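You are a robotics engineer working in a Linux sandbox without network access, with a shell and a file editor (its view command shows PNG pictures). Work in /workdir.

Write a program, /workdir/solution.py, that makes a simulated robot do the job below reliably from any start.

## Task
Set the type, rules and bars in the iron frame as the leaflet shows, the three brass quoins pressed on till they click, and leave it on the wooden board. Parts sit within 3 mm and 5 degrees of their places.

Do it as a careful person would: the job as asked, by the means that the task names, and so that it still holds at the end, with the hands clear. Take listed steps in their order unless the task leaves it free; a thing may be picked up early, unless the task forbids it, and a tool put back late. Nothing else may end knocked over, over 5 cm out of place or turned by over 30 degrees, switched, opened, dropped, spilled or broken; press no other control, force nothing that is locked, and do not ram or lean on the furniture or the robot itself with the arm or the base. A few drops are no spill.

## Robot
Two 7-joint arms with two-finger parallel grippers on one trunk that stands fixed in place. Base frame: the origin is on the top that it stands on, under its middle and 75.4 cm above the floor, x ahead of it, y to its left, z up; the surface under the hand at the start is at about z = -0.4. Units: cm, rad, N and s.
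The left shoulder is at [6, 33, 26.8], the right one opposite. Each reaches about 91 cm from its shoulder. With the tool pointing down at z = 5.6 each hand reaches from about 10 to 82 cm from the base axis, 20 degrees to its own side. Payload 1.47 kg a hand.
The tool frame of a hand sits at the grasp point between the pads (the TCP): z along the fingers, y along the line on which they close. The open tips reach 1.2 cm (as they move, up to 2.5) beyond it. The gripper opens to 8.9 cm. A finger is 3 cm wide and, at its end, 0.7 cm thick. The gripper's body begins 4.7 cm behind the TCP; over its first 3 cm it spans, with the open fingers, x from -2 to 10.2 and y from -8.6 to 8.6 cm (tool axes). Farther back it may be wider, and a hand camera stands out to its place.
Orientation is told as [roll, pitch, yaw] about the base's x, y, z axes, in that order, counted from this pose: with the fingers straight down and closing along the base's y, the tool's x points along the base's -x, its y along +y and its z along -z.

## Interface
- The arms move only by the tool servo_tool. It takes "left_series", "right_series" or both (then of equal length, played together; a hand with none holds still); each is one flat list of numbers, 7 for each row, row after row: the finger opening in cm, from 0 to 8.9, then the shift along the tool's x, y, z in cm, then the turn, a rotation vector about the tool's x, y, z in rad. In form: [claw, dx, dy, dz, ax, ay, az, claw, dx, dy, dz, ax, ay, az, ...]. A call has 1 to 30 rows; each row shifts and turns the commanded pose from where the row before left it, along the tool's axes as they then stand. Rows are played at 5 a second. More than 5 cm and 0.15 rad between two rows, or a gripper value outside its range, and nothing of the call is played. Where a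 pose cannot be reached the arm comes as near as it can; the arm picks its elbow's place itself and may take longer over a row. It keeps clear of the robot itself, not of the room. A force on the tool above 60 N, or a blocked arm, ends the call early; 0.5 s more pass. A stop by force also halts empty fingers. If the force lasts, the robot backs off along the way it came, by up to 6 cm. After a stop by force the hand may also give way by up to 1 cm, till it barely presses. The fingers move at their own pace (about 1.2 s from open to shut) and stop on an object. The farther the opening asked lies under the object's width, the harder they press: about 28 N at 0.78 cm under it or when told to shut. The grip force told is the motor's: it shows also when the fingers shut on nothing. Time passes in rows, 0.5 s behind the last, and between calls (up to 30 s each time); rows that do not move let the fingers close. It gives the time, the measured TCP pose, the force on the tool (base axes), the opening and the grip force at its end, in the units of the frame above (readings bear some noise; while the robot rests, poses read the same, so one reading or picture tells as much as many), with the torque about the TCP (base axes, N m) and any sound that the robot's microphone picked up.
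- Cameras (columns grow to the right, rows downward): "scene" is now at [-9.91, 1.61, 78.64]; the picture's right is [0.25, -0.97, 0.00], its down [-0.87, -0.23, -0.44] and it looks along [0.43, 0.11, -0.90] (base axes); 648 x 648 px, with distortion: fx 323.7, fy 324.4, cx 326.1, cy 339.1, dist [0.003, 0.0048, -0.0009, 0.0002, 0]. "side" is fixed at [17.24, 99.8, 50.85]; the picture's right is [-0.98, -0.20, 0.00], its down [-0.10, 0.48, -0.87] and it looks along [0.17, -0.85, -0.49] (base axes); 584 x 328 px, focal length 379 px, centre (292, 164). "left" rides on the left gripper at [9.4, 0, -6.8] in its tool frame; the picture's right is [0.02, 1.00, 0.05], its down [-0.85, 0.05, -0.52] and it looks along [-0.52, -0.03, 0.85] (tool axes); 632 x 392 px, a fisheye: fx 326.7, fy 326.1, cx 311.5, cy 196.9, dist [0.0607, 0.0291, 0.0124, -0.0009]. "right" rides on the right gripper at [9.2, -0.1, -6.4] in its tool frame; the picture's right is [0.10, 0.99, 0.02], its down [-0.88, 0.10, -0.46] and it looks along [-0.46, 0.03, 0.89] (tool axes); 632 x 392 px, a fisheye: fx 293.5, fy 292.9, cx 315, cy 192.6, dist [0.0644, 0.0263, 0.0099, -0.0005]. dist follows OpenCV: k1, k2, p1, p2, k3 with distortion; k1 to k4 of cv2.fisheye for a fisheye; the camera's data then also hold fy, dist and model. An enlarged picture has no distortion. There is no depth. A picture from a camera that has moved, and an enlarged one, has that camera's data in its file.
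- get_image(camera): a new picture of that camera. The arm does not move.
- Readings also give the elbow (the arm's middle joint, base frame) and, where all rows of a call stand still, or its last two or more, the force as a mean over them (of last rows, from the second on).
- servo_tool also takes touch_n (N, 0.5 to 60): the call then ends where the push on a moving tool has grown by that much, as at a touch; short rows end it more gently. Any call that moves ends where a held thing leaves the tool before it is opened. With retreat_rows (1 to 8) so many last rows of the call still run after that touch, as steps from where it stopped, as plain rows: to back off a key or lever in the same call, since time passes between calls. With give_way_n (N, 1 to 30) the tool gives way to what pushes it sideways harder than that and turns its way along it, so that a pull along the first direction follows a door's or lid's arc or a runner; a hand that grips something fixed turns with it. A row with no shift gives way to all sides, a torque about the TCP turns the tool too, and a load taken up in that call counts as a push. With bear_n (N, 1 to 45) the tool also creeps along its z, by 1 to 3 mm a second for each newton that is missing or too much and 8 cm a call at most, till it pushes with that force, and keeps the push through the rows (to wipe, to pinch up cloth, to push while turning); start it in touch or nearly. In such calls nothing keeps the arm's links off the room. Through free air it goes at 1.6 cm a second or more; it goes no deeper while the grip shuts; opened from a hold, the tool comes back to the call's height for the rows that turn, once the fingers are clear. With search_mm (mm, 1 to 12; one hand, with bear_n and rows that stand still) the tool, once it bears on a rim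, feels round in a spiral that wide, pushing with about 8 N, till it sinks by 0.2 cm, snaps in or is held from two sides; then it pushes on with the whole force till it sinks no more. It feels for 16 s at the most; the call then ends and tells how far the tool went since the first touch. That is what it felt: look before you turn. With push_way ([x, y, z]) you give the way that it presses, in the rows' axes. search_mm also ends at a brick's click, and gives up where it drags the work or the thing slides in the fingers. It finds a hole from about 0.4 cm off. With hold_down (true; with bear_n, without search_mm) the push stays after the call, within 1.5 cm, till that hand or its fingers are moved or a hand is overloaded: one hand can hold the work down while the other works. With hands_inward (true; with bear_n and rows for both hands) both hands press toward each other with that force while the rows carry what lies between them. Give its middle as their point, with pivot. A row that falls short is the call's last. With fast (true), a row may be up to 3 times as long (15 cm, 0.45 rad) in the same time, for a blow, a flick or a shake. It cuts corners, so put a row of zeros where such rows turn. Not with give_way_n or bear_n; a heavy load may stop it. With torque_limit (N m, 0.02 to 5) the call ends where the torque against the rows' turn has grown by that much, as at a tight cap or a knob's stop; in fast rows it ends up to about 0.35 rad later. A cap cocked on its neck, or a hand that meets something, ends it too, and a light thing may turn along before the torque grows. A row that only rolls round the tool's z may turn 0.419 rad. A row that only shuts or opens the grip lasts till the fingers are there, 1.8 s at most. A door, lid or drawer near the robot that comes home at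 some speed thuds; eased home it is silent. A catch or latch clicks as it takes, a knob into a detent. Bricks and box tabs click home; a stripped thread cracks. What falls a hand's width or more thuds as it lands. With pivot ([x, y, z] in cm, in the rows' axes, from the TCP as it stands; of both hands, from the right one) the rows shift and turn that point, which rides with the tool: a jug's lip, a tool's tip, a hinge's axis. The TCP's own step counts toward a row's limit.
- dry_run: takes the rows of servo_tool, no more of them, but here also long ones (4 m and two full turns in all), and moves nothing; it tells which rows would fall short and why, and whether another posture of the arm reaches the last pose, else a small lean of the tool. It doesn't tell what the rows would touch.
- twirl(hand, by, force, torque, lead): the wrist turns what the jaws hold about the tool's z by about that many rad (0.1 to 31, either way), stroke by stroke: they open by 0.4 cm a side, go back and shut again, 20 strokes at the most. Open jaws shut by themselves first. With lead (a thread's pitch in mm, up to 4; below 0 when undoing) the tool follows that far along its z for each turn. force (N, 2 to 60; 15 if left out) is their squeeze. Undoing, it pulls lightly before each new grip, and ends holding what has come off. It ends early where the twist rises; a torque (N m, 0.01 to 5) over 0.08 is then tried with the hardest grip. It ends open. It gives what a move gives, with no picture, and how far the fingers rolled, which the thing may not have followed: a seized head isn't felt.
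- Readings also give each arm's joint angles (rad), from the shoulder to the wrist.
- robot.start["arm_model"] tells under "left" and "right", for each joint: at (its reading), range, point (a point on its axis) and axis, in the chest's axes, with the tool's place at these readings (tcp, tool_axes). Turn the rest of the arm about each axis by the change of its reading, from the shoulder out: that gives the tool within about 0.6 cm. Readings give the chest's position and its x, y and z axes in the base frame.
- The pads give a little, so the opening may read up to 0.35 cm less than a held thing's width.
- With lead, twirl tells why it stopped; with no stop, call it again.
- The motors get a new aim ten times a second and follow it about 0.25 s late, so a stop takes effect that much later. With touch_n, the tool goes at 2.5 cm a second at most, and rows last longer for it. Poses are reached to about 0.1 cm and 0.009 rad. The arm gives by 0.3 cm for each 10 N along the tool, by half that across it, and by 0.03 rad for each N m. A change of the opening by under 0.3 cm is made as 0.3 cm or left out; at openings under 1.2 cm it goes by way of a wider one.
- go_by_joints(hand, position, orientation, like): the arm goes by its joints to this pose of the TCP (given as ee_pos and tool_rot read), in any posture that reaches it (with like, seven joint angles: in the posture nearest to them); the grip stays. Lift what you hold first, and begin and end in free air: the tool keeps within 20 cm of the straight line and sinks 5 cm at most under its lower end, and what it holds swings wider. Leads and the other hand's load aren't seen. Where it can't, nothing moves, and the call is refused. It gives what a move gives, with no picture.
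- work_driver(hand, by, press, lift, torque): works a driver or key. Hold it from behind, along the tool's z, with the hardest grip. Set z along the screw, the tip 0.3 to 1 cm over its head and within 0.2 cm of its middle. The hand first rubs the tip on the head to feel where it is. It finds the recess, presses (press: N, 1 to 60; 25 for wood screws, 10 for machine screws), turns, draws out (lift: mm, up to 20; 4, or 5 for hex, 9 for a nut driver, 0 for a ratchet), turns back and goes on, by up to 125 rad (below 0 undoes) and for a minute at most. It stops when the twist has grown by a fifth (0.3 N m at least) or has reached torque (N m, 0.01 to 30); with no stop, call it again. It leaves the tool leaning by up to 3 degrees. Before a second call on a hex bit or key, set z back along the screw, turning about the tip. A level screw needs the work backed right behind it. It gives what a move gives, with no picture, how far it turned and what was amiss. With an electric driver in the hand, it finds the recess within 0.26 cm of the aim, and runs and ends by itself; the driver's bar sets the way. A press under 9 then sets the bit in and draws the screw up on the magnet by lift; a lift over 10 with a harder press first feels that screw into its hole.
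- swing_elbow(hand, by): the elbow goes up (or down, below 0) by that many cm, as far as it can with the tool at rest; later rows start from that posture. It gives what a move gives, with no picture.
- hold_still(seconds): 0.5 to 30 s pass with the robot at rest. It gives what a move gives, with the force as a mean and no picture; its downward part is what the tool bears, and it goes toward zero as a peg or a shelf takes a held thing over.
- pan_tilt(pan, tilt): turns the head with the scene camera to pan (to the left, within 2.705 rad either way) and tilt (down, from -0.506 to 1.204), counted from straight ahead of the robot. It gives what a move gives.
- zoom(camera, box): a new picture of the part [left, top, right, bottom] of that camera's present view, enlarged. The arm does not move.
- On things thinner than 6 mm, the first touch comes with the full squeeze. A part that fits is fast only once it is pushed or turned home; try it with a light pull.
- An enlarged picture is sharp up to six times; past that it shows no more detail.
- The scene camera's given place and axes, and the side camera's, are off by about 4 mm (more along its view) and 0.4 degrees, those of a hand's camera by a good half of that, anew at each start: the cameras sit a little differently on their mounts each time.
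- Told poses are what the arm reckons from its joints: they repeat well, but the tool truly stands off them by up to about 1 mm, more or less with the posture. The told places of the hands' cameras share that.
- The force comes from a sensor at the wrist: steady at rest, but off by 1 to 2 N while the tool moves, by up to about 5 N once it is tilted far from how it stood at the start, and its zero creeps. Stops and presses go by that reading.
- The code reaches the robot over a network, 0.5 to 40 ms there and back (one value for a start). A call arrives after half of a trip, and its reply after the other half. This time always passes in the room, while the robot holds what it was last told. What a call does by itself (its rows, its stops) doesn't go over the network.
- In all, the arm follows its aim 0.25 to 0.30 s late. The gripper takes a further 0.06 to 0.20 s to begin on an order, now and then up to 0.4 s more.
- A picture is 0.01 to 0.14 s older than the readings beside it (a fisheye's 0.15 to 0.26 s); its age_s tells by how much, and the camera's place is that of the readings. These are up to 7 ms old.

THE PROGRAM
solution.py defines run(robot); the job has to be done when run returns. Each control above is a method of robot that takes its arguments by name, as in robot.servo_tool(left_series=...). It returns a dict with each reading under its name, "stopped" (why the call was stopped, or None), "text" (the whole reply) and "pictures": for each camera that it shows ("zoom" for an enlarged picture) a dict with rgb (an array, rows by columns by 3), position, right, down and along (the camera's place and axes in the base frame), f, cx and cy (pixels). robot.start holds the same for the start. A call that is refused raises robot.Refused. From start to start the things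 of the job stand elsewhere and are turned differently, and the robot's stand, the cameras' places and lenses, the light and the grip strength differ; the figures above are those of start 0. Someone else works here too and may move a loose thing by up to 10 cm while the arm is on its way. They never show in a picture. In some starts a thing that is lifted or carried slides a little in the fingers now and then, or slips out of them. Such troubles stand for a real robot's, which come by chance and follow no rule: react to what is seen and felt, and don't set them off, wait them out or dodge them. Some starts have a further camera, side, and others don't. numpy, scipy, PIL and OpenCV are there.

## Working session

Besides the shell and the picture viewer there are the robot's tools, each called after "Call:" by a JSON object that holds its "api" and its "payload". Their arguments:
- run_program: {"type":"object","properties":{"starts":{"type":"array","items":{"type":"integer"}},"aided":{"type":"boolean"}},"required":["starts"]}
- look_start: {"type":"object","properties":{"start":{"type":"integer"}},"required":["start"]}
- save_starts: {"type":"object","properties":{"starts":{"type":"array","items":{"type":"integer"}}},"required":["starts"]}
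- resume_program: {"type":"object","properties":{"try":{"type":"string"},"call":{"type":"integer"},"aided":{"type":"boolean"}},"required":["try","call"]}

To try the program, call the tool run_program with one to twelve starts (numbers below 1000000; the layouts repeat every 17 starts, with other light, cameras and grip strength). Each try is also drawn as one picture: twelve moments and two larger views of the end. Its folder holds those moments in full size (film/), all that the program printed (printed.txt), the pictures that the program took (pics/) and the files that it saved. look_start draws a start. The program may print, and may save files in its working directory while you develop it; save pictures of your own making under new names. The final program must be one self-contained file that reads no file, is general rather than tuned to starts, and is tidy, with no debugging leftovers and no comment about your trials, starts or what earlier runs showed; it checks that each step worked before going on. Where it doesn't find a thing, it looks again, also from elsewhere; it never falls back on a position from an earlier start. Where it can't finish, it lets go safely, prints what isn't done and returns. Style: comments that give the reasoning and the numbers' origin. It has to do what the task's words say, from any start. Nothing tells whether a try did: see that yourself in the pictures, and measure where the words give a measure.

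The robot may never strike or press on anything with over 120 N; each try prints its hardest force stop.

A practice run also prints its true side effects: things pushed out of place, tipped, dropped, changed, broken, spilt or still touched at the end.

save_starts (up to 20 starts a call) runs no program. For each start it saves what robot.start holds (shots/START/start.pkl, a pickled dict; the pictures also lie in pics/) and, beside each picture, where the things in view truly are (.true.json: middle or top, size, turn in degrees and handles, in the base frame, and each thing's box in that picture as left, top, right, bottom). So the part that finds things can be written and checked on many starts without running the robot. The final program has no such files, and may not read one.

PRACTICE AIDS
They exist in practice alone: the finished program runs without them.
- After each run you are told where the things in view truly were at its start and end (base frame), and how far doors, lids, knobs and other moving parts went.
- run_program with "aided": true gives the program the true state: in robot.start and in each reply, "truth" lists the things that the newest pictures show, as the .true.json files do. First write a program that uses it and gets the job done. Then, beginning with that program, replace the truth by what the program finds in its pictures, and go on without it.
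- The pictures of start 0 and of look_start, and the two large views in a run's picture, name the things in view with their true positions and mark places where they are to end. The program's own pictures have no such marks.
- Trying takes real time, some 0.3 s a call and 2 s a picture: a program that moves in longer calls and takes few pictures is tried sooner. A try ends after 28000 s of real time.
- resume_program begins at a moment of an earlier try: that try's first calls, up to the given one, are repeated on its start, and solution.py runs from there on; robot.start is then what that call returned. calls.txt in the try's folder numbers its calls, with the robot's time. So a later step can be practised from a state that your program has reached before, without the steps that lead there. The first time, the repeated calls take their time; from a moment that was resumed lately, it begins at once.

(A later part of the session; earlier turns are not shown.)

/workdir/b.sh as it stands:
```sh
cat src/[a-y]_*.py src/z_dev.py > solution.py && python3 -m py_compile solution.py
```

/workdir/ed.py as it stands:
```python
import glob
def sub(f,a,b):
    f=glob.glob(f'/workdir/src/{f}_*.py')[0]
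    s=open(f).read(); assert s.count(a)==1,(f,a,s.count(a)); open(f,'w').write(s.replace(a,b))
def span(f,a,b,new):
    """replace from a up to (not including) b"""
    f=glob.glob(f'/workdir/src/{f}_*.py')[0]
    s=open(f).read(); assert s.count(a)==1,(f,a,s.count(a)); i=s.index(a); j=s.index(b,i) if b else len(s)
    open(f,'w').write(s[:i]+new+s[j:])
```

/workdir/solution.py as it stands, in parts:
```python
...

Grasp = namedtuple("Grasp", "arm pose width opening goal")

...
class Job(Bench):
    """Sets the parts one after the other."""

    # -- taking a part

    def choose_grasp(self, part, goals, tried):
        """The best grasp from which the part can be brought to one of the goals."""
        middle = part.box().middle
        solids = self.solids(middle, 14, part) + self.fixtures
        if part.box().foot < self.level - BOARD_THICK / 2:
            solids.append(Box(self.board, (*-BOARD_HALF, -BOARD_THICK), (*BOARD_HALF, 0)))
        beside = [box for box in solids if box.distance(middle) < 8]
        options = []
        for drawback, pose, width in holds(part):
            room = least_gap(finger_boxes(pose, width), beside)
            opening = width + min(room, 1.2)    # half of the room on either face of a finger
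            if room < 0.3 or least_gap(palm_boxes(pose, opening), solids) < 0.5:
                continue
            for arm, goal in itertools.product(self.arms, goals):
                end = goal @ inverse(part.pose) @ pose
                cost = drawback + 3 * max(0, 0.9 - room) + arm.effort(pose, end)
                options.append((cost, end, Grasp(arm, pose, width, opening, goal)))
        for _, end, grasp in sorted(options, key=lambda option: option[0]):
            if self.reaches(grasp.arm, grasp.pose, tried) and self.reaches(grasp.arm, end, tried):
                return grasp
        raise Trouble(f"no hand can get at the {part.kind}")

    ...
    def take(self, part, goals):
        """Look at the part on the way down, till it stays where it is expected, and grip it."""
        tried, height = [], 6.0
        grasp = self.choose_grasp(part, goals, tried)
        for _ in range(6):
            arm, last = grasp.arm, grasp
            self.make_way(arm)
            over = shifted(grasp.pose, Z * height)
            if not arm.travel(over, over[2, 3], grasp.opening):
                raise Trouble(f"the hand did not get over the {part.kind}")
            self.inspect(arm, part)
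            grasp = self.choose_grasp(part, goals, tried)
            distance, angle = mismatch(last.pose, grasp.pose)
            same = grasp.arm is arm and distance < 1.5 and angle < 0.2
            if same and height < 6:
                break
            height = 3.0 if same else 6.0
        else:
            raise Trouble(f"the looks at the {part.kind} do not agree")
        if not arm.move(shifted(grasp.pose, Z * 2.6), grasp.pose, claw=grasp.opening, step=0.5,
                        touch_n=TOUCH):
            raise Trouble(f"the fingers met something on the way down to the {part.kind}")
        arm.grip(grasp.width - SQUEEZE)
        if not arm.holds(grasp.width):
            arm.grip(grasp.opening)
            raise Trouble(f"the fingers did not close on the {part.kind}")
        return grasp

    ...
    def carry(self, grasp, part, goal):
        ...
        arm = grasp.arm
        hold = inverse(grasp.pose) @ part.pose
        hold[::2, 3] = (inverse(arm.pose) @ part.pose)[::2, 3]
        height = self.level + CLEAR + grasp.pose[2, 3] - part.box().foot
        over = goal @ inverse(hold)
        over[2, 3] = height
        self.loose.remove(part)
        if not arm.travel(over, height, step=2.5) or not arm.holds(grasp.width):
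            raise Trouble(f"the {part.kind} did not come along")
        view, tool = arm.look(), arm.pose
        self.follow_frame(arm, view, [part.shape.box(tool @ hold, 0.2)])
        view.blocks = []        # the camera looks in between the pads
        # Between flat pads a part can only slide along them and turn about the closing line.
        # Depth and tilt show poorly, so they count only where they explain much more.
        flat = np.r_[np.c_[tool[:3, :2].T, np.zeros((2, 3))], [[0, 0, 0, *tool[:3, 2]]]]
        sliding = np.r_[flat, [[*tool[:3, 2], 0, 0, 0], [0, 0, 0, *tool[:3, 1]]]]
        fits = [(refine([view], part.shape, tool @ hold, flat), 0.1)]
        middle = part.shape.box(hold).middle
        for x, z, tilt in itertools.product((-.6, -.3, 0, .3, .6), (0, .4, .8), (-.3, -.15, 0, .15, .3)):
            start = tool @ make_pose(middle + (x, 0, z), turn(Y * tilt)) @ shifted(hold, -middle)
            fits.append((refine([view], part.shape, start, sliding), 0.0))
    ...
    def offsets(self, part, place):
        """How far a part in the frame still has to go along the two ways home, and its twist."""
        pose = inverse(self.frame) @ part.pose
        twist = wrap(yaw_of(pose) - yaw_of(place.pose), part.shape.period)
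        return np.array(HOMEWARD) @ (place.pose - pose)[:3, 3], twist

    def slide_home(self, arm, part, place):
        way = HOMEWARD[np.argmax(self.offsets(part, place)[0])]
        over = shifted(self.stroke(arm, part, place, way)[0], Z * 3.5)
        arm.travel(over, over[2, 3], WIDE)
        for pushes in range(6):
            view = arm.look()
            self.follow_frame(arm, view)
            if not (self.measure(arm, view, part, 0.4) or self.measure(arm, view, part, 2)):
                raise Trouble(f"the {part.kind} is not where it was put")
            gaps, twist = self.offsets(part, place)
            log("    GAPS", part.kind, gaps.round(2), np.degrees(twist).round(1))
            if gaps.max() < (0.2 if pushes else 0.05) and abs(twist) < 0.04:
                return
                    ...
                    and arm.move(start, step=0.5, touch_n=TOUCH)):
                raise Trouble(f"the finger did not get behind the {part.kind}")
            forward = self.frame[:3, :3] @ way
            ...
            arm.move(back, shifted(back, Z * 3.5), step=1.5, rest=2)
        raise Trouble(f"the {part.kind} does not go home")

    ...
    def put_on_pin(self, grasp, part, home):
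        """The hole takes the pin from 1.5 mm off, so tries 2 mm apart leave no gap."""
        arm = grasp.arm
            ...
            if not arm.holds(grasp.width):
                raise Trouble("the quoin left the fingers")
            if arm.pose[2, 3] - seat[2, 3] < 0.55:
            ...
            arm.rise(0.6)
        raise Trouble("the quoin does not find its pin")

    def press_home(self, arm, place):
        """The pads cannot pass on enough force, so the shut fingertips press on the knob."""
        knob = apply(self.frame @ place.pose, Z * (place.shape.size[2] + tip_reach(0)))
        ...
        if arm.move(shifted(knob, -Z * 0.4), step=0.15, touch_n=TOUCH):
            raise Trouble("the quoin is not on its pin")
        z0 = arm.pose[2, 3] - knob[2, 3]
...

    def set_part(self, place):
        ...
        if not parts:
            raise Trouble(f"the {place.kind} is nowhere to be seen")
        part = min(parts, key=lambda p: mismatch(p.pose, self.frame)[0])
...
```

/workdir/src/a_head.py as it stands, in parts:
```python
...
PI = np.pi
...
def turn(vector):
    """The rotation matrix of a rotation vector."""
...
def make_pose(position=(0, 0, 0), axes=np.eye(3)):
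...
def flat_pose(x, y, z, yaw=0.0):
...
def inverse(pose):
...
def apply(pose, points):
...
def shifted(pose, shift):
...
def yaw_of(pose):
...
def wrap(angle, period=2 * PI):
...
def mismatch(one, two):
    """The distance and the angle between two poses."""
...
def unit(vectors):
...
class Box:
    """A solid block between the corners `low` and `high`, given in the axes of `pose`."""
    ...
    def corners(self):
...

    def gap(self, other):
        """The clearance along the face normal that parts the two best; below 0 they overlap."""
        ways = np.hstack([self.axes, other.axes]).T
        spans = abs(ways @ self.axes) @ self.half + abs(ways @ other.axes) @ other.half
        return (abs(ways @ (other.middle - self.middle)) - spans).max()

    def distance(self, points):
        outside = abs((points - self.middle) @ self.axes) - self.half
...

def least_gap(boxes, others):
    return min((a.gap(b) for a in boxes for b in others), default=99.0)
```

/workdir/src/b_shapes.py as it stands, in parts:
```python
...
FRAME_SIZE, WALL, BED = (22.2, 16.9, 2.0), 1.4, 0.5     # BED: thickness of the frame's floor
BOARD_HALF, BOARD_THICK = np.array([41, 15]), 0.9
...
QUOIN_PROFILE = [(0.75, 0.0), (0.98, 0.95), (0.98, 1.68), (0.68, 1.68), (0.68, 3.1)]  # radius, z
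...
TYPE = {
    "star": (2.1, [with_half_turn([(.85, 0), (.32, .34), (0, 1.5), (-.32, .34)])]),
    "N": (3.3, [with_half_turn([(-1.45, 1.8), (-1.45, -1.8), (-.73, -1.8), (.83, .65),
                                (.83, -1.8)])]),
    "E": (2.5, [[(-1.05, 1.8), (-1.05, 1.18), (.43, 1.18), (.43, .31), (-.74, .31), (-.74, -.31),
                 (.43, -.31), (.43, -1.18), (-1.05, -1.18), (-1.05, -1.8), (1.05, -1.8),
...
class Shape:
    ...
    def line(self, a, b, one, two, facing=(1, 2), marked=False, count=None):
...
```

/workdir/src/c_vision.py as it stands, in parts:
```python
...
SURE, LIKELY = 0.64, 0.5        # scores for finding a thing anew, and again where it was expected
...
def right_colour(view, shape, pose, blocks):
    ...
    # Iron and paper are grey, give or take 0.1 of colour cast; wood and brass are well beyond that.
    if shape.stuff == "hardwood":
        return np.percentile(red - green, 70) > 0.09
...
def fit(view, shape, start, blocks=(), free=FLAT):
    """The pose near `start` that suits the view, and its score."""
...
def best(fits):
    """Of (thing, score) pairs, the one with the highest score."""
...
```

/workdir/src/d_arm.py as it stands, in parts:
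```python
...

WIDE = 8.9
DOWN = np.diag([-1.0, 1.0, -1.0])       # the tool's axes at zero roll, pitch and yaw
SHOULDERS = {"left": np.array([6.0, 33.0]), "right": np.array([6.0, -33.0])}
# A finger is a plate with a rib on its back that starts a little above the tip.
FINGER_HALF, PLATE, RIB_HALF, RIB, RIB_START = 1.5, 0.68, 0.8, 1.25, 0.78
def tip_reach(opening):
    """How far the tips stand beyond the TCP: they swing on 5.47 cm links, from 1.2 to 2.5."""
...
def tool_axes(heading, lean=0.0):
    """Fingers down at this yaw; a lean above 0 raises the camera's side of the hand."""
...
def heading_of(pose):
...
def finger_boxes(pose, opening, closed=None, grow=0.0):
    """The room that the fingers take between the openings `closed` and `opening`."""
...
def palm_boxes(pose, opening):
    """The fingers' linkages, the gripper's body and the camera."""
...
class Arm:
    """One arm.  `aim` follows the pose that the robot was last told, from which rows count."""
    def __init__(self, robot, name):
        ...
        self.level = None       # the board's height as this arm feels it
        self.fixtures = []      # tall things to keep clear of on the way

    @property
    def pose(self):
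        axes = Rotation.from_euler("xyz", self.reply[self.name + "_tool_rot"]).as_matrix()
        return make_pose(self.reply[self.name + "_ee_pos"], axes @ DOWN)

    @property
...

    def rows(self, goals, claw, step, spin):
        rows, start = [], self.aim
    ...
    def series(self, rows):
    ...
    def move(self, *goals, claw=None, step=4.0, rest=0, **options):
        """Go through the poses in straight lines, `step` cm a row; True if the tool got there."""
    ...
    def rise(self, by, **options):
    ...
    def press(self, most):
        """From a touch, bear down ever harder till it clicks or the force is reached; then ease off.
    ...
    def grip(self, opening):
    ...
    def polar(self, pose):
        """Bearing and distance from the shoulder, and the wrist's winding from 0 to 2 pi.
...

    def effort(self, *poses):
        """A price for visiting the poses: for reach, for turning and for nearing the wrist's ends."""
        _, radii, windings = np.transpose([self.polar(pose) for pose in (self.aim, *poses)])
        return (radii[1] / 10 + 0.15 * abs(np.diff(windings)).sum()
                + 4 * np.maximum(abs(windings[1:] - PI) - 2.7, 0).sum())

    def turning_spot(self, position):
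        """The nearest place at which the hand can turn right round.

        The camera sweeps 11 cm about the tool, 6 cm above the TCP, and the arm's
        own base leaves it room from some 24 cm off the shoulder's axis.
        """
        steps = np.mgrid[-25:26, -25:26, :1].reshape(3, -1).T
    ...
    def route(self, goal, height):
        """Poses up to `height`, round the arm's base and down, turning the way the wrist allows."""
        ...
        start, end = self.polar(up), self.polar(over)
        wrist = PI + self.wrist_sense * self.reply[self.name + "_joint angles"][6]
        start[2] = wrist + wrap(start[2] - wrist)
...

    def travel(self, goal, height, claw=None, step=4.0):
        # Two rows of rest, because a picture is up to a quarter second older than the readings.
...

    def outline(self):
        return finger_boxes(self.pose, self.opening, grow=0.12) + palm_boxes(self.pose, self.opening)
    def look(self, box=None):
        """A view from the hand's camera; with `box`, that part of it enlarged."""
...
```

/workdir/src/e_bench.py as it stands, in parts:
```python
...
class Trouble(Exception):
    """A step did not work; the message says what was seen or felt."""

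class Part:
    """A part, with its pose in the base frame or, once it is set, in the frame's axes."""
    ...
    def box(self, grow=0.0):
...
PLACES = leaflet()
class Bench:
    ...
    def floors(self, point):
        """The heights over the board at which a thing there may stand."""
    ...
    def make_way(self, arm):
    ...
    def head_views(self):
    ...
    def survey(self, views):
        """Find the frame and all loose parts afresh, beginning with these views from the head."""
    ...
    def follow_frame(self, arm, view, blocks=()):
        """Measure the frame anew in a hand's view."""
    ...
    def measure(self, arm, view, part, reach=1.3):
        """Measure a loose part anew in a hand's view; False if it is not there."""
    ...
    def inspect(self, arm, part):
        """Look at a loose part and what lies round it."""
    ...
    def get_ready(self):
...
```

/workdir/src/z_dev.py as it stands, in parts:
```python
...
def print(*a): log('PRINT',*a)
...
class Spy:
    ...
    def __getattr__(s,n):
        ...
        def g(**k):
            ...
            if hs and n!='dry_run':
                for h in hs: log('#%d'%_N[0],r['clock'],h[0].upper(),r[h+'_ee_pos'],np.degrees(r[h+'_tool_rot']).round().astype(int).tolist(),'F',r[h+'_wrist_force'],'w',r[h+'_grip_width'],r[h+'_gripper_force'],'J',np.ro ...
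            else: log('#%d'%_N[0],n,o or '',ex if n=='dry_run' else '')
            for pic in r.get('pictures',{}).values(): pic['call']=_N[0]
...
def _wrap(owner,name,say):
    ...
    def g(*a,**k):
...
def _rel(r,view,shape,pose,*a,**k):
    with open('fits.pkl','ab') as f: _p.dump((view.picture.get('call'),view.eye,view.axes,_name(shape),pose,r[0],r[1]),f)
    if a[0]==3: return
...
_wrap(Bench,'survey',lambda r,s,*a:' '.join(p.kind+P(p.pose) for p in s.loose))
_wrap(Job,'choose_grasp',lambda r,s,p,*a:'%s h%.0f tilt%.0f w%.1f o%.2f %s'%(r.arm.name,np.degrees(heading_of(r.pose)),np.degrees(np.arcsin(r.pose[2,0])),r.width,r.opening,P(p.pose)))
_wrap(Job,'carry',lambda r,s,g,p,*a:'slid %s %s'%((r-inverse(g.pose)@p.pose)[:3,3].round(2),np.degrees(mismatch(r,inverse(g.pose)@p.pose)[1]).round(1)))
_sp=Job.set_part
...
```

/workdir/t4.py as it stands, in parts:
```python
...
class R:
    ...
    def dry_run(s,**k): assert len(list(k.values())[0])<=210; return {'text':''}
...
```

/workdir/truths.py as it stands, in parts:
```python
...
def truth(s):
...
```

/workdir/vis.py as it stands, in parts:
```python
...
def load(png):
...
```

```bash
cd /workdir && cp -r src /tmp/src_old && python3 - <<'EOF'
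from ed import *
span('a','    def gap(self, other)','    def distance','''    def gap(self, other):
        return least_gap([self], [other])

''')
span('a','def least_gap',None,'''def least_gap(boxes, others):
    """The least clearance, each along the face normal that parts two best; below 0 they overlap."""
    if not others:
        return 99.0
    (a, at_a, half_a), (b, at_b, half_b) = (
        map(np.array, zip(*((box.axes, box.middle, box.half) for box in group)))
        for group in (boxes, others))
    apart, cosines = at_b - at_a[:, None], abs(np.einsum("nki,mkj->nmij", a, b))
    along_a = abs(np.einsum("nki,nmk->nmi", a, apart)) - np.einsum("nmij,mj->nmi", cosines, half_b)
    along_b = abs(np.einsum("mkj,nmk->nmj", b, apart)) - np.einsum("nmij,ni->nmj", cosines, half_a)
    return np.maximum(along_a - half_a[:, None], along_b - half_b).max(-1).min()


''')
# ---- arm
sub('d','''        self.fixtures = []      # tall things to keep clear of on the way
''','''        self.fixtures = []      # tall things to keep clear of on the way
        self.mishaps = []       # poses at which the present step went wrong
''')
sub('d','''    def rows(self, goals''','''    @property
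    def joints(self):
        return self.reply[self.name + "_joint angles"]

    def rows(self, goals''')
sub('d','self.wrist_sense * self.reply[self.name + "_joint angles"][6]','self.wrist_sense * self.joints[6]')
span('d','    def effort(self','    def turning_spot','''    def effort(self, *poses):
        """A price for visiting the poses.

        It counts reach, turning, nearing the wrist's ends, and doing again what just failed.
        """
        _, radii, windings = np.transpose([self.polar(pose) for pose in (self.aim, *poses)])
        repeats = [mismatch(*pair) for pair in itertools.product(poses, self.mishaps)]
        return (radii[1] / 10 + 0.15 * abs(np.diff(windings)).sum()
                + 4 * np.maximum(abs(windings[1:] - PI) - 2.7, 0).sum()
                + 2 * sum(distance < 8 and angle < 0.6 for distance, angle in repeats))

''')
span('d','    def travel(self','    def outline','''    def unwind(self, pose):
        """Go by the joints to a free spot over the pose, with the arm in one upright plane.

        The first and third joint wind up against each other as the arm folds and
        stretches, till one is at its end.  The tool may sink by 5 cm on this way.
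        """
        self.rise(max(0, HIGH - self.aim[2, 3]))
        self.move(make_pose(self.turning_spot(self.aim[:3, 3]), self.aim[:3, :3]), step=2.5)
        pose = make_pose(self.turning_spot(np.r_[pose[:2, 3], max(pose[2, 3], HIGH)]), pose[:3, :3])
        bearing, _, winding = self.polar(pose)
        plain = [-self.side * bearing, 0, 0, 2.4, 0, 0.9, self.wrist_sense * (winding - PI)]
        try:
            self.reply = self.robot.go_by_joints(
                hand=self.name, position=pose[:3, 3].tolist(), like=np.array(plain).tolist(),
                orientation=Rotation.from_matrix(pose[:3, :3] @ DOWN).as_euler("xyz").tolist())
        except self.robot.Refused:
            return
        self.aim = self.pose

    def travel(self, goal, height, claw=None, step=4.0):
        """Go to the goal by way of that height; True if the tool got there."""
        far = mismatch(self.aim, goal)[0] > 12
        if abs(self.joints[2]) > (0.6 if far else 1.35):
            self.unwind(self.aim)
        # Two rows of rest, because a picture is up to a quarter second older than the readings.
        arrived = self.move(*self.route(goal, height), claw=claw, step=step, rest=2)
        if not arrived and not self.reply["stopped"]:
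            self.unwind(goal)
            arrived = self.move(*self.route(goal, height), step=step, rest=2)
        return arrived

    def can_follow(self, goals, claw):
        try:
            reply = self.robot.dry_run(**self.series(self.rows(goals, claw, 99, 9)))
        except self.robot.Refused:
            return False
        return "fall short" not in reply["text"]

    def park(self, bearing=0.7):
        """Stand off to the arm's own side."""
        x, y = self.shoulder + 32 * np.array([np.cos(bearing), self.side * np.sin(bearing)])
        goal = make_pose((x, y, 26), tool_axes(self.side * (bearing + PI / 2)))
        if np.linalg.norm(goal - self.pose) > 0.5:
            self.travel(goal, HIGH)
            if abs(self.joints[2]) > 0.6:
                self.unwind(goal)

''')
sub('d','WIDE = 8.9\n','WIDE = 8.9\nHIGH = 14.0     # a height of the TCP at which a hand, even a loaded one, is 5 cm over all parts\n')
EOF
grep -h -E "fall|short|out of reach" runs/014_start114/log.txt | grep -v dry_run | head -5 | cut -c1-330; grep -h -B3 -A1 "left the tool" runs/014_start114/log.txt | cut -c1-260; grep -n "out of reach" runs/014_start114/calls.txt | head -3 | cut -c1-200; head -3 runs/014_start114/calls.txt | cut -c1-200
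```

```text
    discover missing ['rule', 'rule', 'P', 'O', 'T', 'short bar', 'quoin', 'quoin'] 5.5s
    discover missing ['rule', 'rule', 'short bar', 'quoin', 'quoin'] 2.6s
    survey long bar(28.42 -23.62 0.79 y91.4 t0) rule(40.80 -23.83 0.79 y89.5 t0) S(29.74 22.58 0.79 y35.2 t0) O(36.93 12.13 0.79 y175.9 t0) D(30.01 10.78 0.79 y-88.5 t0) star(29.89 16.68 0.79 y102.0 t0) star(20.72 19.15 0.79 y106.2 t0) U(37.16 18.11 0.79 y-90.1 t0) N(43.62 2.50 0.79 y54.7 t0) E(3.10 21.59 0.79 y149.7 t0) I(22.11
    discover missing ['rule', 'rule', 'P', 'O', 'T', 'short bar', 'quoin', 'quoin'] 5.4s
    discover missing ['rule', 'rule', 'short bar', 'quoin', 'quoin'] 2.8s
    choose_grasp right h-36 tilt-14 w3.3 o4.22 (43.65 2.50 0.79 y54.4 t0) 0.1s
#96 173.7 R [43.37, 2.75, 4.03] [0, -14, -36] F [0.4, -0.1, 0.2] w 4.25 0.2 J [1.5, -0.7, -1.7] {'touch_n': 3.5} 
#97 175.6 R [43.37, 2.75, 4.04] [0, -14, -36] F [0.3, 0.0, 0.3] w 3.28 27.1 J [1.5, -0.7, -1.7]  
#98 177.3 R [37.39, 2.5, 8.01] [0, -14, -32] F [0.7, 0.0, 0.1] w 2.54 0.0 J [1.7, -0.8, -1.6]  ['stopped in row 6 (right hand): the held thing left the tool; the commanded pose is now the measured one']
PRINT the N did not come along
1 0.1 s dry_run
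2 4.0 s servo_tool
3 4.1 s dry_run
```

```bash
cd /workdir && python3 - <<'EOF'
from ed import *
span('d','    def travel(self','        # Two rows of rest','''    def limber_up(self, goal):
        """Unwind before a long way, on which a wound arm winds up further; else only if need be."""
        if abs(self.joints[2]) > (0.6 if mismatch(self.aim, goal)[0] > 12 else 1.35):
            self.unwind(self.aim)

    def travel(self, goal, height, claw=None, step=4.0):
        """Go to the goal by way of that height; True if the tool got there."""
        self.limber_up(goal)
''')
span('d','    def can_follow','    def park','''    def reaches(self, pose):
        """Whether the arm could come down to the pose from where it is."""
        self.limber_up(pose)
        try:
            rows = self.rows(self.route(pose, pose[2, 3] + 6), 5, 99, 9)
            return "fall short" not in self.robot.dry_run(**self.series(rows))["text"]
        except self.robot.Refused:
            return False

''')
sub('d','''            self.travel(goal, HIGH)
            if abs(self.joints[2]) > 0.6:
                self.unwind(goal)
''','''            self.travel(goal, HIGH)
''')
EOF
cat > src/f_job.py <<'EOF'
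# ---------------------------------------------------------------- handling a part

SQUEEZE = 0.8       # so far under a part's width the jaws press with their full 28 N
RELEASE = 0.36      # just over the least change of the opening that the jaws make
TOUCH = 3.5         # clear of the force reading's 2 N of error, a third of what shifts the frame
CLEAR = 4.0         # over the board; the tallest part stands 3.6 cm high in the frame

Grasp = namedtuple("Grasp", "arm pose width opening goal")


def holds(part):
    """Ways to take a part by its upper side: what speaks against each, the tool's pose, the width."""
    box = part.box()
    upward = np.argmax(abs(box.axes[2]))
    up, high = box.axes[:, upward] * np.sign(box.axes[2, upward]), 2 * box.half[upward]
    sides = [(box.axes[:, k] * sign, 2 * box.half[k], 1 if box.half.max() < 3 else box.half[0] - 2)
             for k in range(3) for sign in (-1, 1) if k != upward and box.half[k] < 3]
    # Heights of the tips over the part's underside, with their drawbacks.  The higher ones keep
    # the ribs above the neighbours, or the tips above the frame's wall.
    heights = {0.55: 0, 1.25: 1.5, 1.6: 5}
    if upward != 2:
        heights = {max(0.2, high - 1.4): 0}
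    elif part.shape.stuff == "hardwood":
        heights = {1.05: 0}     # the fingers find no room beside a bar at its place
    elif part.kind == "quoin":
        radius, shoulder = QUOIN_PROFILE[3]
        sides = [(box.axes @ turn(Z * k * PI / 6) @ X, 2 * radius, 0) for k in range(12)]
        heights = {shoulder + 0.25: 0}
    for (closing, width, play), tips, lean in itertools.product(
            sides, heights, (0, 0.25, -0.25, 0.5, -0.5, 0.8)):
        lengthwise = np.cross(up, closing)
        axes = np.c_[lengthwise, closing, -up] @ turn(Y * lean)
        pad = box.middle + up * (tips - high / 2 + FINGER_HALF * abs(np.sin(lean)) + 0.6 * np.cos(lean))
        for along in np.unique(np.linspace(-play, play, 5 if play < 2 else 9)):
            position = pad + lengthwise * along - axes[:, 2] * (tip_reach(width) - 0.6)
            yield heights[tips] + 3 * abs(lean) + 0.5 * abs(along), make_pose(position, axes), width


class Handler(Bench):
    """Takes parts up and puts them down."""

    def __init__(self, robot):
        super().__init__(robot)
        self.held = None        # the grasp and the part, with its pose in the tool's axes
        self.tried = []         # answers on reach, kept for like poses

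    def reaches(self, arm, pose):
        for other, earlier, answer in self.tried:
            distance, angle = mismatch(earlier, pose)
            if other is arm and distance < 1.2 and angle < 0.1:
                return answer
        self.make_way(arm)
        self.tried.append((arm, pose, arm.reaches(pose)))
        return self.tried[-1][2]

    def choose_grasp(self, part, goals):
        """The best grasp from which the part can be brought to one of the goals."""
        middle = part.box().middle
        solids = self.solids(middle, 20, part) + self.fixtures
        if part.box().foot < self.level - BOARD_THICK / 2:
            solids.append(Box(self.board, (*-BOARD_HALF, -BOARD_THICK), (*BOARD_HALF, 0)))
        options = []
        for drawback, pose, width in holds(part):
            room = least_gap(finger_boxes(pose, width), solids, sideways=True)
            opening = width + min(room, 1.2)    # half of the room on either face of a finger
            if room < 0.3 or least_gap(palm_boxes(pose, opening), solids) < 0.5:
                continue
            for arm, goal in itertools.product(self.arms, goals):
                end = goal @ inverse(part.pose) @ pose
                cost = drawback + 3 * max(0, 0.9 - room) + arm.effort(pose, end)
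                options.append((cost, end, Grasp(arm, pose, width, opening, goal)))
        for _, end, grasp in sorted(options, key=lambda option: option[0]):
            if self.reaches(grasp.arm, grasp.pose) and self.reaches(grasp.arm, end):
                return grasp
        raise Hemmed(f"no hand can get at the {part.kind}")

    def take(self, part, goals):
        """Look at the part on the way down, till it stays where it is expected, and grip it."""
        self.tried, height = [], 6.0
        grasp = self.choose_grasp(part, goals)
        for _ in range(6):
            arm, last = grasp.arm, grasp
            self.make_way(arm)
            over = shifted(grasp.pose, Z * height)
            if not arm.travel(over, over[2, 3], grasp.opening):
                raise Trouble(f"the hand did not get over the {part.kind}")
            self.inspect(arm, part)
            grasp = self.choose_grasp(part, goals)
            distance, angle = mismatch(last.pose, grasp.pose)
            same = grasp.arm is arm and distance < 2.2 and angle < 0.3
            if same and height < 6:
                break
            height = 3.0 if same else 6.0
        else:
            raise Trouble(f"the looks at the {part.kind} do not agree")
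        self.close_on(part, grasp)
        self.loose.remove(part)
        return grasp

    def close_on(self, part, grasp):
        arm, closing = grasp.arm, grasp.pose[:3, 1]
        start = shifted(grasp.pose, 2.6 * unit(Z - closing * closing[2]))
        if not arm.move(start, grasp.pose, claw=grasp.opening, step=0.5, touch_n=TOUCH):
            raise Trouble(f"the fingers met something on the way down to the {part.kind}")
        arm.grip(grasp.width - SQUEEZE)
        if not arm.holds(grasp.width):
            arm.grip(grasp.opening)
            raise Trouble(f"the fingers did not close on the {part.kind}")
        # The pads centre and square the part; along them it stays where it was.
        hold = inverse(grasp.pose) @ part.pose
        hold[::2, 3] = (inverse(arm.pose) @ part.pose)[::2, 3]
        self.held = grasp, Part(part.kind, hold)

    def carry(self, goal):
        """Bring the held part over the goal, and look there how it sits in the fingers."""
        (arm, _, width, _, _), part = self.held
        over = goal @ inverse(part.pose)
        over[2, 3] = max(pose[2, 3] - part.shape.box(pose @ part.pose).foot
                         for pose in (arm.aim, over)) + self.level + CLEAR
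        if not arm.travel(over, over[2, 3], step=2.5) or not arm.holds(width):
            raise Trouble(f"the {part.kind} did not come along")
        view = arm.look()
        self.check_hold(view, arm.pose, part)
        return view

    @staticmethod
    def check_hold(view, tool, part):
        """Between flat pads a part can only slide along them and turn about the closing line."""
        fingers, view.blocks = view.blocks, []      # the camera looks in between the pads
        flat = np.r_[np.c_[tool[:3, :2].T, np.zeros((2, 3))], [[0, 0, 0, *tool[:3, 2]]]]
        sliding = np.r_[flat, [[*tool[:3, 2], 0, 0, 0], [0, 0, 0, *tool[:3, 1]]]]
        # Depth and tilt show poorly, so they count only where they explain much more.
        pose, score = fit(view, part.shape, tool @ part.pose, (), flat)
        fits, middle = [(pose, score + 0.1)], part.box().middle
        for x, z, tilt in itertools.product((-.6, -.3, 0, .3, .6), (0, .4, .8), (-.3, -.15, 0, .15, .3)):
            start = make_pose(middle + (x, 0, z), turn(Y * tilt)) @ shifted(part.pose, -middle)
            fits.append(fit(view, part.shape, tool @ start, (), sliding))
        log("    INHAND", round(score, 2), round(best(fits[1:])[1], 2))
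        pose, score = best(fits)
        _rel((pose, score), view, part.shape, tool @ part.pose, 0)
        seen = inverse(tool) @ pose
        slide = (part.shape.box(seen).middle - middle) * (1, 0, 1)
        tilt = Rotation.from_matrix(seen[:3, :3] @ part.pose[:3, :3].T).as_rotvec() * Y
        if score > LIKELY and (np.linalg.norm(slide) > 0.25 or abs(tilt[1]) > 0.05):
            log("    SLID", part.kind, slide.round(2), np.degrees(tilt[1]).round(1))
            part.pose = make_pose(middle + slide, turn(tilt)) @ shifted(part.pose, -middle)
        view.blocks = fingers + [part.shape.box(tool @ part.pose, 0.2)]

    def lower(self, down):
        """Let the held part down till it bears; gives how far the tool then is above `down`."""
        (arm, _, width, _, _), part = self.held
        arm.move(shifted(down, Z * 3), step=1.5)
        arm.move(shifted(down, Z * 0.4), shifted(down, -Z * 0.5), step=(0.5, 0.15), touch_n=TOUCH)
        if not arm.holds(width):
            raise Trouble(f"the {part.kind} left the fingers")
        return arm.pose[2, 3] - down[2, 3]

    def release(self, floor, by=RELEASE):
        """Leave the held part standing on that floor and draw the fingers out."""
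        (arm, _, width, _, _), part = self.held
        pose, self.held = arm.pose @ part.pose, None
        part.pose = flat_pose(*pose[:2, 3], arm.level + floor, yaw_of(pose))
        self.loose.append(part)
        arm.grip(width + by)
        arm.move(shifted(arm.aim, Z * 3.5), step=1.0)
        return part

    def free_places(self, part):
        """Upright poses on the board with room for the fingers all round, the best first."""
        solids, options = self.solids(self.frame[:3, 3], 99, part) + self.fixtures, []
        for x, y, quarter in itertools.product(range(-36, 37, 2), range(-12, 13, 2), range(4)):
            pose = self.board @ flat_pose(x, y, 0, quarter * PI / 2)
            box = part.shape.box(pose)
            reach = min(np.linalg.norm(pose[:2, 3] - arm.shoulder) for arm in self.arms)
            if reach > 20 and (abs(apply(inverse(self.board), box.corners()))[:, :2] < BOARD_HALF).all():
                room = min(least_gap([box], solids), 3.5)
                options.append((0.02 * mismatch(pose, self.frame)[0] - room,
                                shifted(pose, Z * self.floors(box.middle)[0])))
        return [pose for _, pose in sorted(options, key=lambda option: option[0])]

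    def put_aside(self, goal):
        """Stand the held part at a free place."""
        part = self.held[1]
        self.carry(goal)
        self.lower(goal @ inverse(part.pose))
        return self.release(goal[2, 3] - self.board[2, 3], 1.2)


EOF
cat > src/g_job.py <<'EOF'
# ---------------------------------------------------------------- the job

HOMEWARD = (-X, Y)      # the ways to the red corner, in the frame's axes
OVERHANG = 1.75         # of a rule past the line: room for the fingers, yet short of the pin
RIM = FRAME_SIZE[2] - BED


class Job(Handler):
    """Sets the parts one after the other."""

    # -- bringing a part into the frame

    def berth(self, home, spare):
        """Where to let the held part down so that the fingers have room, and how far it can slide.

        Gives the two poses of the tool.
        """
        grasp, part = self.held
        tool = self.frame @ home @ inverse(part.pose)
        closing, across = sorted((self.frame[:3, :3] @ way for way in HOMEWARD),
                                 key=lambda way: -abs(way @ tool[:3, 1]))
        if part.shape.stuff == "hardwood":
            return [shifted(tool, -0.6 * closing - spare * across)] * 2
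        solids = self.solids(tool[:3, 3], 14)

        def merit(pose):
            boxes = finger_boxes(pose, grasp.width + RELEASE, grasp.width)
            room = least_gap([part.shape.box(pose @ part.pose), *boxes], solids, sideways=True)
            return min(room, spare) - 0.03 * abs(pose - tool).sum()

        asides = [OVERHANG - 0.15] if part.kind == "rule" else np.arange(0.25, 2.4, 0.1)
        down = max((shifted(tool, -back * closing - aside * across)
                    for back in np.arange(1.1, 2.6, 0.05) for aside in asides), key=merit)
        return shifted(down, -0.15 * across), shifted(down, spare * across)

    def set_down(self, home):
        grasp, part = self.held
        for spare in (0.22, 0.45, 0.7):
            self.follow_frame(grasp.arm, self.carry(self.frame @ shifted(home, (0.8, -0.8, 0))))
            down, beside = self.berth(home, spare)
            above = self.lower(down)
            # A bar is let go when a finger rests on the rule or the type, 1.3 cm up at the most.
            if above < (1.45 if part.shape.stuff == "hardwood" else 0.8):
                break
        else:
            raise Trouble(f"the {part.kind} does not come down to the frame's floor")
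        if part.kind in TYPE:
            grasp.arm.move(shifted(grasp.arm.aim, (beside - down)[:3, 3] + 0.06 * Z), step=0.15,
                           touch_n=TOUCH)
        return self.release(BED)

    # -- sliding it home

    def offsets(self, part, place):
        """How far a part in the frame still has to go along the two ways home, and its twist."""
        pose = inverse(self.frame) @ part.pose
        twist = wrap(yaw_of(pose) - yaw_of(place.pose), part.shape.period)
        return np.array(HOMEWARD) @ (place.pose - pose)[:3, 3], twist

    def stroke(self, arm, part, place):
        """The start, way and length of the next push, with the inside of one finger.

        The hand is tipped so that the other finger passes over the type, and only
        the edge of the tip bears on the part, low enough not to topple it.
        """
        gaps, twist = self.offsets(part, place)
        # A twisted part is squared against the neighbour along its longer side.
        long_side = abs(place.pose[:2, :2]) @ part.shape.size[:2]
        which = np.argmax(gaps + abs(twist) * long_side[::-1] / 2)
        way, box = self.frame[:3, :3] @ HOMEWARD[which], part.box()
        aside, lead = np.cross(way, Z), 0.3 + FINGER_HALF * abs(twist)
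        behind = np.r_[box.middle[:2], box.foot] - way * (long_side[which] / 2 + lead)
        solids, options = self.solids(box.middle, 12, part), []
        for side, (high, tip), shift in itertools.product(
                (-1, 1), ((0.45, 0.31), (0.9, 0.26), (1.25, 0.2), (1.85, 0.15)),
                (0, .4, -.4, .8, -.8, 1.2, -1.2)):
            axes = turn(aside * tip) @ tool_axes(np.arctan2(-side * way[0], side * way[1]))
            edge = behind + Z * min(high, part.shape.size[2] - 0.1) + aside * shift
            start = make_pose(edge - axes @ (0, -side * WIDE / 2, tip_reach(WIDE)), axes)
            room = min(least_gap(finger_boxes(shifted(start, way * gone), WIDE), solids)
                       for gone in (0, max(0, lead + gaps[which] - 0.3)))
            cost = 0.2 * (high ** 2 + abs(shift)) - 5 * min(room, 0.25) + arm.effort(start)
            options.append((cost, start))
        return min(options, key=lambda option: option[0])[1], way, lead, gaps[which]

    def push(self, arm, part, place):
        start, way, lead, gap = self.stroke(arm, part, place)
        if not (arm.travel(shifted(start, Z * 2.4), start[2, 3] + 3.5, WIDE)
                and arm.move(start, step=0.5, touch_n=TOUCH)):
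            raise Trouble(f"the finger did not get behind the {part.kind}")
        end = shifted(start, way * (lead + gap + 0.12))
        arm.move(shifted(end, -0.4 * way), end, step=(0.35, 0.15), touch_n=TOUCH)
        part.pose = shifted(part.pose, way * min(gap, (arm.pose - start)[:3, 3] @ way - lead))
        back = shifted(arm.aim, -0.3 * way)
        arm.move(back, shifted(back, Z * 3.5), step=1.5, rest=2)

    def end_grip(self, arm, rule):
        """The tool's pose for holding the last 1.3 cm of a rule, with the tips over the rim."""
        outward = rule.pose[:3, 0] * np.sign(rule.pose[:3, 0] @ self.frame[:3, 0])
        spot = (rule.pose[:3, 3] + outward * (rule.shape.size[0] / 2 + FINGER_HALF - 1.3)
                + Z * (RIM + 0.13 + tip_reach(1)))
        return min((make_pose(spot, tool_axes(yaw_of(rule.pose) + yaw)) for yaw in (0, PI)),
                   key=arm.effort)

    def draw_up(self, arm, rule, place):
        """A rule topples if it is pushed far sideways, so it is drawn up to the line by its end."""
        (along, across), twist = self.offsets(rule, place)
        tool, width = self.end_grip(arm, rule), rule.shape.size[1]
        arm.travel(shifted(tool, Z * 1.5), tool[2, 3] + 2.5, width + 1)
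        arm.grip(width + 1)
        arm.move(tool, step=0.3, touch_n=TOUCH)
        arm.grip(width - SQUEEZE / 2)
        if not arm.holds(width):
            raise Trouble("the fingers did not close on the rule's end")
        out = make_pose(tool[:3, 3] + self.frame[:3, 0] * (OVERHANG - along) + Z * 0.1,
                        turn(-Z * twist) @ tool[:3, :3])
        rule.pose = self.frame @ shifted(place.pose, X * OVERHANG)
        way = self.frame[:3, 1]
        end = shifted(out, way * ((rule.pose - out)[:3, 3] @ way + 0.05))
        arm.move(out, shifted(end, -0.3 * way), end, step=(0.3, 0.3, 0.12), touch_n=TOUCH)
        arm.grip(width + 0.6)
        arm.move(shifted(arm.aim, Z * 2.5), step=1.0)

    def slide_home(self, arm, part, place):
        """Push the part towards the red corner till it is seen to be in its place."""
        for pushes in range(7):
            gaps, _ = self.offsets(part, place)
            if not pushes or part.kind == "rule":
                far = part.kind == "rule" and gaps[1] > 0.55
                over = self.end_grip(arm, part) if far else self.stroke(arm, part, place)[0]
                arm.travel(shifted(over, Z * 3.5), over[2, 3] + 3.5, WIDE)
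            view = arm.look()
            self.follow_frame(arm, view)
            if not (self.measure(arm, view, part, 0.4) or self.measure(arm, view, part, 2)):
                raise Trouble(f"the {part.kind} is not where it was put")
            gaps, twist = self.offsets(part, place)
            log("    GAPS", part.kind, gaps.round(2), np.degrees(twist).round(1))
            # Two thirds of the 3 mm and half of the 5 degrees allowed; the rest is for the camera.
            if abs(gaps).max() < (0.2 if pushes else 0.05) and abs(twist) < 0.04:
                self.loose.remove(part)
                self.set.append(Part(part.kind, inverse(self.frame) @ part.pose))
                return
            if part.kind == "rule" and gaps[1] > 0.55:
                self.draw_up(arm, part, place)
            else:
                self.push(arm, part, place)
        raise Trouble(f"the {part.kind} does not go home")

    # -- locking up

    def put_on_pin(self, home):
        """The hole takes the pin from 1.5 mm off, so tries 2 mm apart leave no gap."""
        (arm, _, width, _, _), part = self.held
        self.follow_frame(arm, self.carry(self.frame @ home))
        seat = self.frame @ home @ inverse(part.pose)
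        tries = [0.2 * np.array([i + j / 2, j * 0.87, 0]) for i in range(-2, 3) for j in range(-2, 3)]
        arm.move(shifted(seat, Z * 3), step=1.5)
        for offset in sorted(tries, key=np.linalg.norm)[:19]:
            arm.move(shifted(seat, offset + Z * 1.9), step=1.0)
            arm.move(shifted(seat, offset - Z * 0.2), step=0.2, touch_n=TOUCH)
            log("    QUOIN", offset.round(2), round(arm.pose[2, 3] - seat[2, 3], 2))
            if not arm.holds(width):
                raise Trouble("the quoin left the fingers")
            if arm.pose[2, 3] - seat[2, 3] < 0.55:
                return self.release(BED, 0.6)
            arm.rise(0.6)
        raise Trouble("the quoin does not find its pin")

    def press_home(self, arm, place, clicks):
        """The pads cannot pass on enough force, so the shut fingertips press on the knob."""
        knob = apply(self.frame @ place.pose, Z * (place.shape.size[2] + tip_reach(0)))
        knob = make_pose(knob, tool_axes(heading_of(arm.aim)))
        arm.travel(shifted(knob, Z * 1.2), knob[2, 3] + 1.2, 0)
        arm.grip(0)
        for most in (44, 50):       # a push fit takes up to 42 N
            if arm.clicks == clicks:
                if arm.move(shifted(knob, -Z * 0.4), step=0.15, touch_n=TOUCH):
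                    raise Trouble("the quoin is not on its pin")
                log("    PRESS", round(arm.pose[2, 3] - knob[2, 3], 2))
                arm.press(most)
                arm.move(shifted(knob, Z * 1.2), step=0.6)
        arm.rise(2)
        if arm.clicks == clicks:
            raise Trouble("the quoin does not click")

    # -- the steps

    def fetch(self, parts, goals):
        """Take whichever of the parts the fingers can get at."""
        for part in parts:
            try:
                return self.take(part, goals)
            except Hemmed:
                if part is parts[-1]:
                    raise

    def set_part(self, place, anew):
        """Set one part; one that is nearly in place is only slid home, unless it is to be `anew`."""
        parts = sorted((part for part in self.loose if part.kind == place.kind),
                       key=lambda part: mismatch(part.pose, self.frame)[0])
        if not parts:
            raise Trouble(f"the {place.kind} is nowhere to be seen")
        if place.kind != "quoin" and not anew:
            gaps, twist = self.offsets(parts[0], place)
            if abs(gaps - 1).max() < 1.5 and abs(twist) < 0.3:
                arm = min(self.arms, key=lambda arm: arm.polar(parts[0].pose)[1])
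                self.make_way(arm)
                return self.slide_home(arm, parts[0], place)
        period = place.shape.period or PI / 3
        grasp = self.fetch(parts, [self.frame @ place.pose @ flat_pose(0, 0, 0, yaw)
                                   for yaw in np.arange(0, 6, period)])
        home, clicks = inverse(self.frame) @ grasp.goal, grasp.arm.clicks
        if place.kind == "quoin":
            part = self.put_on_pin(home)
            self.press_home(grasp.arm, place, clicks)
            self.loose.remove(part)
            self.set.append(place)
        else:
            self.slide_home(grasp.arm, self.set_down(home), place)

    def let_go(self):
        """Stand what is still held at a free place, and lift the hands clear."""
        if self.held and self.held[0].arm.holds(self.held[0].width):
            grasp, part = self.held
            grasp.arm.rise(max(0, self.level + 8 - grasp.arm.aim[2, 3]))
            goals = self.free_places(part)[:12]
            try:
                self.put_aside(min(goals, key=lambda goal: grasp.arm.effort(goal @ inverse(part.pose))))
            except Trouble as trouble:
                print(trouble)
        self.held = None
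        for arm in self.arms:
            arm.grip(arm.opening + RELEASE)
            arm.rise(max(0, self.level + 10 - arm.aim[2, 3]))
            arm.grip(WIDE)


def run(robot):
    job = Job(robot)
    job.get_ready()
    for place in PLACES:
        for arm in job.arms:
            arm.mishaps = []
        for attempt in range(3):
            try:
                log("=====", place.kind)
                job.set_part(place, attempt == 2)
                break
            except Trouble as trouble:
                print(trouble)
                if "nowhere" in str(trouble):
                    return
                for arm in job.arms:
                    arm.mishaps.append(arm.aim)
                job.let_go()
                min(job.arms, key=lambda a: a.aim[2, 3]).look()
                job.survey(job.head_views())
        else:
            return
    job.head_views()


EOF
python3 - <<'EOF'
from ed import *
sub('e','''class Part:''','''class Hemmed(Trouble):
    """The fingers have no room beside a part."""


class Part:''')
span('a','def least_gap','    if not others','''def least_gap(boxes, others, sideways=False):
    """The least clearance, each along the face normal that parts two best; below 0 they overlap.

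    With `sideways`, what passes over a thing by a millimetre counts as well clear of it.
    """
''')
sub('a','''    return np.maximum(along_a - half_a[:, None], along_b - half_b).max(-1).min()
''','''    gaps = np.maximum(along_a - half_a[:, None], along_b - half_b).max(-1)
    if sideways:
        gaps += 9 * np.greater.outer([box.foot for box in boxes], [box.top + 0.09 for box in others])
    return gaps.min()
''')
span('z',"_wrap(Job,'carry'","_sp=Job","")
sub('z',"_wrap(Job,'choose_grasp'","_wrap(Handler,'choose_grasp'")
sub('z',"o or '',ex or '')\n            else","o or '',ex or '','ST' if r['stopped'] else '')\n            else")
sub('z',"pose,r[0],r[1]),f)","pose,r[0],r[1],[(b.axes,b.middle,b.half) for b in [*view.blocks,*(a[1] if len(a)>1 else [])]]),f)")
EOF
cat > t4.py <<'EOF'
import pickle,time,glob,sys
for f in sorted(glob.glob('src/[a-y]_*.py')): exec(open(f).read())
from truths import truth
def log(*a): pass
def nm(t): return {'star ornament':'star','wooden rule':'rule','iron frame':'frame'}.get(t['name'],t['name'][-1].upper())
Arm.park=Arm.unwind=lambda *a:None
class R:
    Refused=KeyError
    def dry_run(s,**k): assert len(list(k.values())[0])<=210; return {'text':''}
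def setup(s):
    r=R(); r.start=pickle.load(open(f'shots/{s}/start.pkl','rb')); j=Job(r)
    for t in truth(s):
        if 'centre' not in t: continue
        p=flat_pose(*t['centre'][:2],t['foot_top_z'][0],np.radians(t['yaw']))
        if nm(t)=='frame': j.frame=p; j.level=p[2,3]
        else: j.loose.append(Part(nm(t),p))
    j.board=j.frame@flat_pose(0,2,0)
    j.fixtures=[Box(j.board @ make_pose((0, 16.5, 0), turn(-X * 0.25)), (-27, 0, -2), (27, 9, 32)),Box(np.eye(4), (-9, -3, 7), (7, 3, 30)), Box(np.eye(4), (-7, -5.5, -2), (5.5, 5.5, 9))]
    for a in j.arms: a.fixtures=j.fixtures; a.level=j.level
    return j
if __name__=='__main__':
  for s in map(int,sys.argv[1:]):
    j=setup(s); o=[]; t0=time.time()
    if s==0: j.loose+=[Part('rule',flat_pose(30.37,-8.53,j.level,np.radians(80.3))),Part('long bar',flat_pose(27.85,-9.47,j.level,np.radians(79.4)))]
    for place in PLACES:
        ps=[p for p in j.loose if p.kind==place.kind]
        if not ps: ps=[Part(place.kind,j.frame@flat_pose(45,0,0))]; j.loose+=ps
        homes=[place.pose@flat_pose(0,0,0,y) for y in np.arange(0,6,place.shape.period or PI/3)]
        for part in sorted(ps,key=lambda p:mismatch(p.pose,j.frame)[0]):
          try:
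            t1=time.time(); j.tried=[]; g=j.choose_grasp(part,[j.frame@h for h in homes]); t1=time.time()-t1
            hold=inverse(g.pose)@part.pose
            if g.opening-g.width<.7 or abs(g.pose[2,0])>.1 or hold[2,3]>3.2: o.append('%s:%.2f/%.0f/%s'%(part.kind,g.opening-g.width,np.degrees(np.arcsin(g.pose[2,0])),hold[::2,3].round(1)))
            j.loose.remove(part)
            if s==0 and part.kind!='quoin':
                j.held=g,Part(part.kind,hold); d,b=j.berth(inverse(j.frame)@g.goal,.22)
                part.pose=d@hold; g0=j.offsets(part,place)[0]; part.pose=b@hold; gaps=j.offsets(part,place)[0]
                if part.kind=='rule': part.pose=j.frame@shifted(place.pose,X*OVERHANG)
                st=j.stroke(g.arm,part,place)[0]
                print(part.kind,g.width,g0.round(2),gaps.round(2),'tip',np.degrees(np.arcsin(st[2,1])).round(),round(least_gap(finger_boxes(st,WIDE),j.solids(st[:3,3],15)),2),'%.1fs'%t1)
            break
          except Trouble as e: o.append('FAIL '+part.kind)
        j.set.append(place)
    print(s,round(time.time()-t0),' '.join(o))
EOF
sh b.sh; python3 t4.py 0
```

```text
rule 0.8 [1.75 1.1 ] [1.38 1.1 ] tip 9.0 0.25 0.1s
star 2.1 [1.65 0.4 ] [1.65 0.03] tip -18.0 0.63 0.1s
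N 3.3 [1.65 0.4 ] [1.65 0.03] tip -18.0 0.63 0.1s
E 4.2 [0.7  1.65] [0.33 1.65] tip 18.0 1.67 0.1s
P 4.2 [0.5  1.65] [0.13 1.65] tip 18.0 1.67 0.1s
O 4.2 [0.4  1.65] [0.03 1.65] tip 18.0 1.67 0.1s
star 2.1 [1.65 0.4 ] [1.65 0.03] tip -11.0 0.27 0.1s
rule 0.8 [1.75 1.65] [1.38 1.65] tip 11.0 0.19 0.1s
O 4.2 [0.4  1.65] [0.03 1.65] tip 11.0 0.27 0.1s
I 4.2 [1.2  1.65] [0.83 1.65] tip 18.0 0.48 0.1s
D 3.1 [1.65 0.4 ] [1.65 0.03] tip -18.0 0.63 0.1s
U 4.2 [0.4  1.65] [0.03 1.65] tip 18.0 0.48 0.1s
T 2.75 [1.65 0.4 ] [1.65 0.03] tip -18.0 0.63 0.1s
S 2.55 [1.65 0.4 ] [1.65 0.03] tip -11.0 0.27 0.1s
rule 0.8 [1.75 1.65] [1.38 1.65] tip 11.0 0.27 0.1s
long bar 1.2 [0.22 0.6 ] [0.22 0.6 ] tip 11.0 0.27 0.0s
short bar 1.2 [0.6  0.22] [0.6  0.22] tip 9.0 0.57 0.0s
0 3 rule:0.60/0/[0.  3.7] rule:0.58/0/[0. 3.] long bar:1.20/0/[0.  3.5] short bar:1.20/0/[0.  3.5] quoin:1.20/0/[0.  4.4] quoin:1.20/0/[0.  4.4] quoin:1.20/0/[0.  4.4]
```

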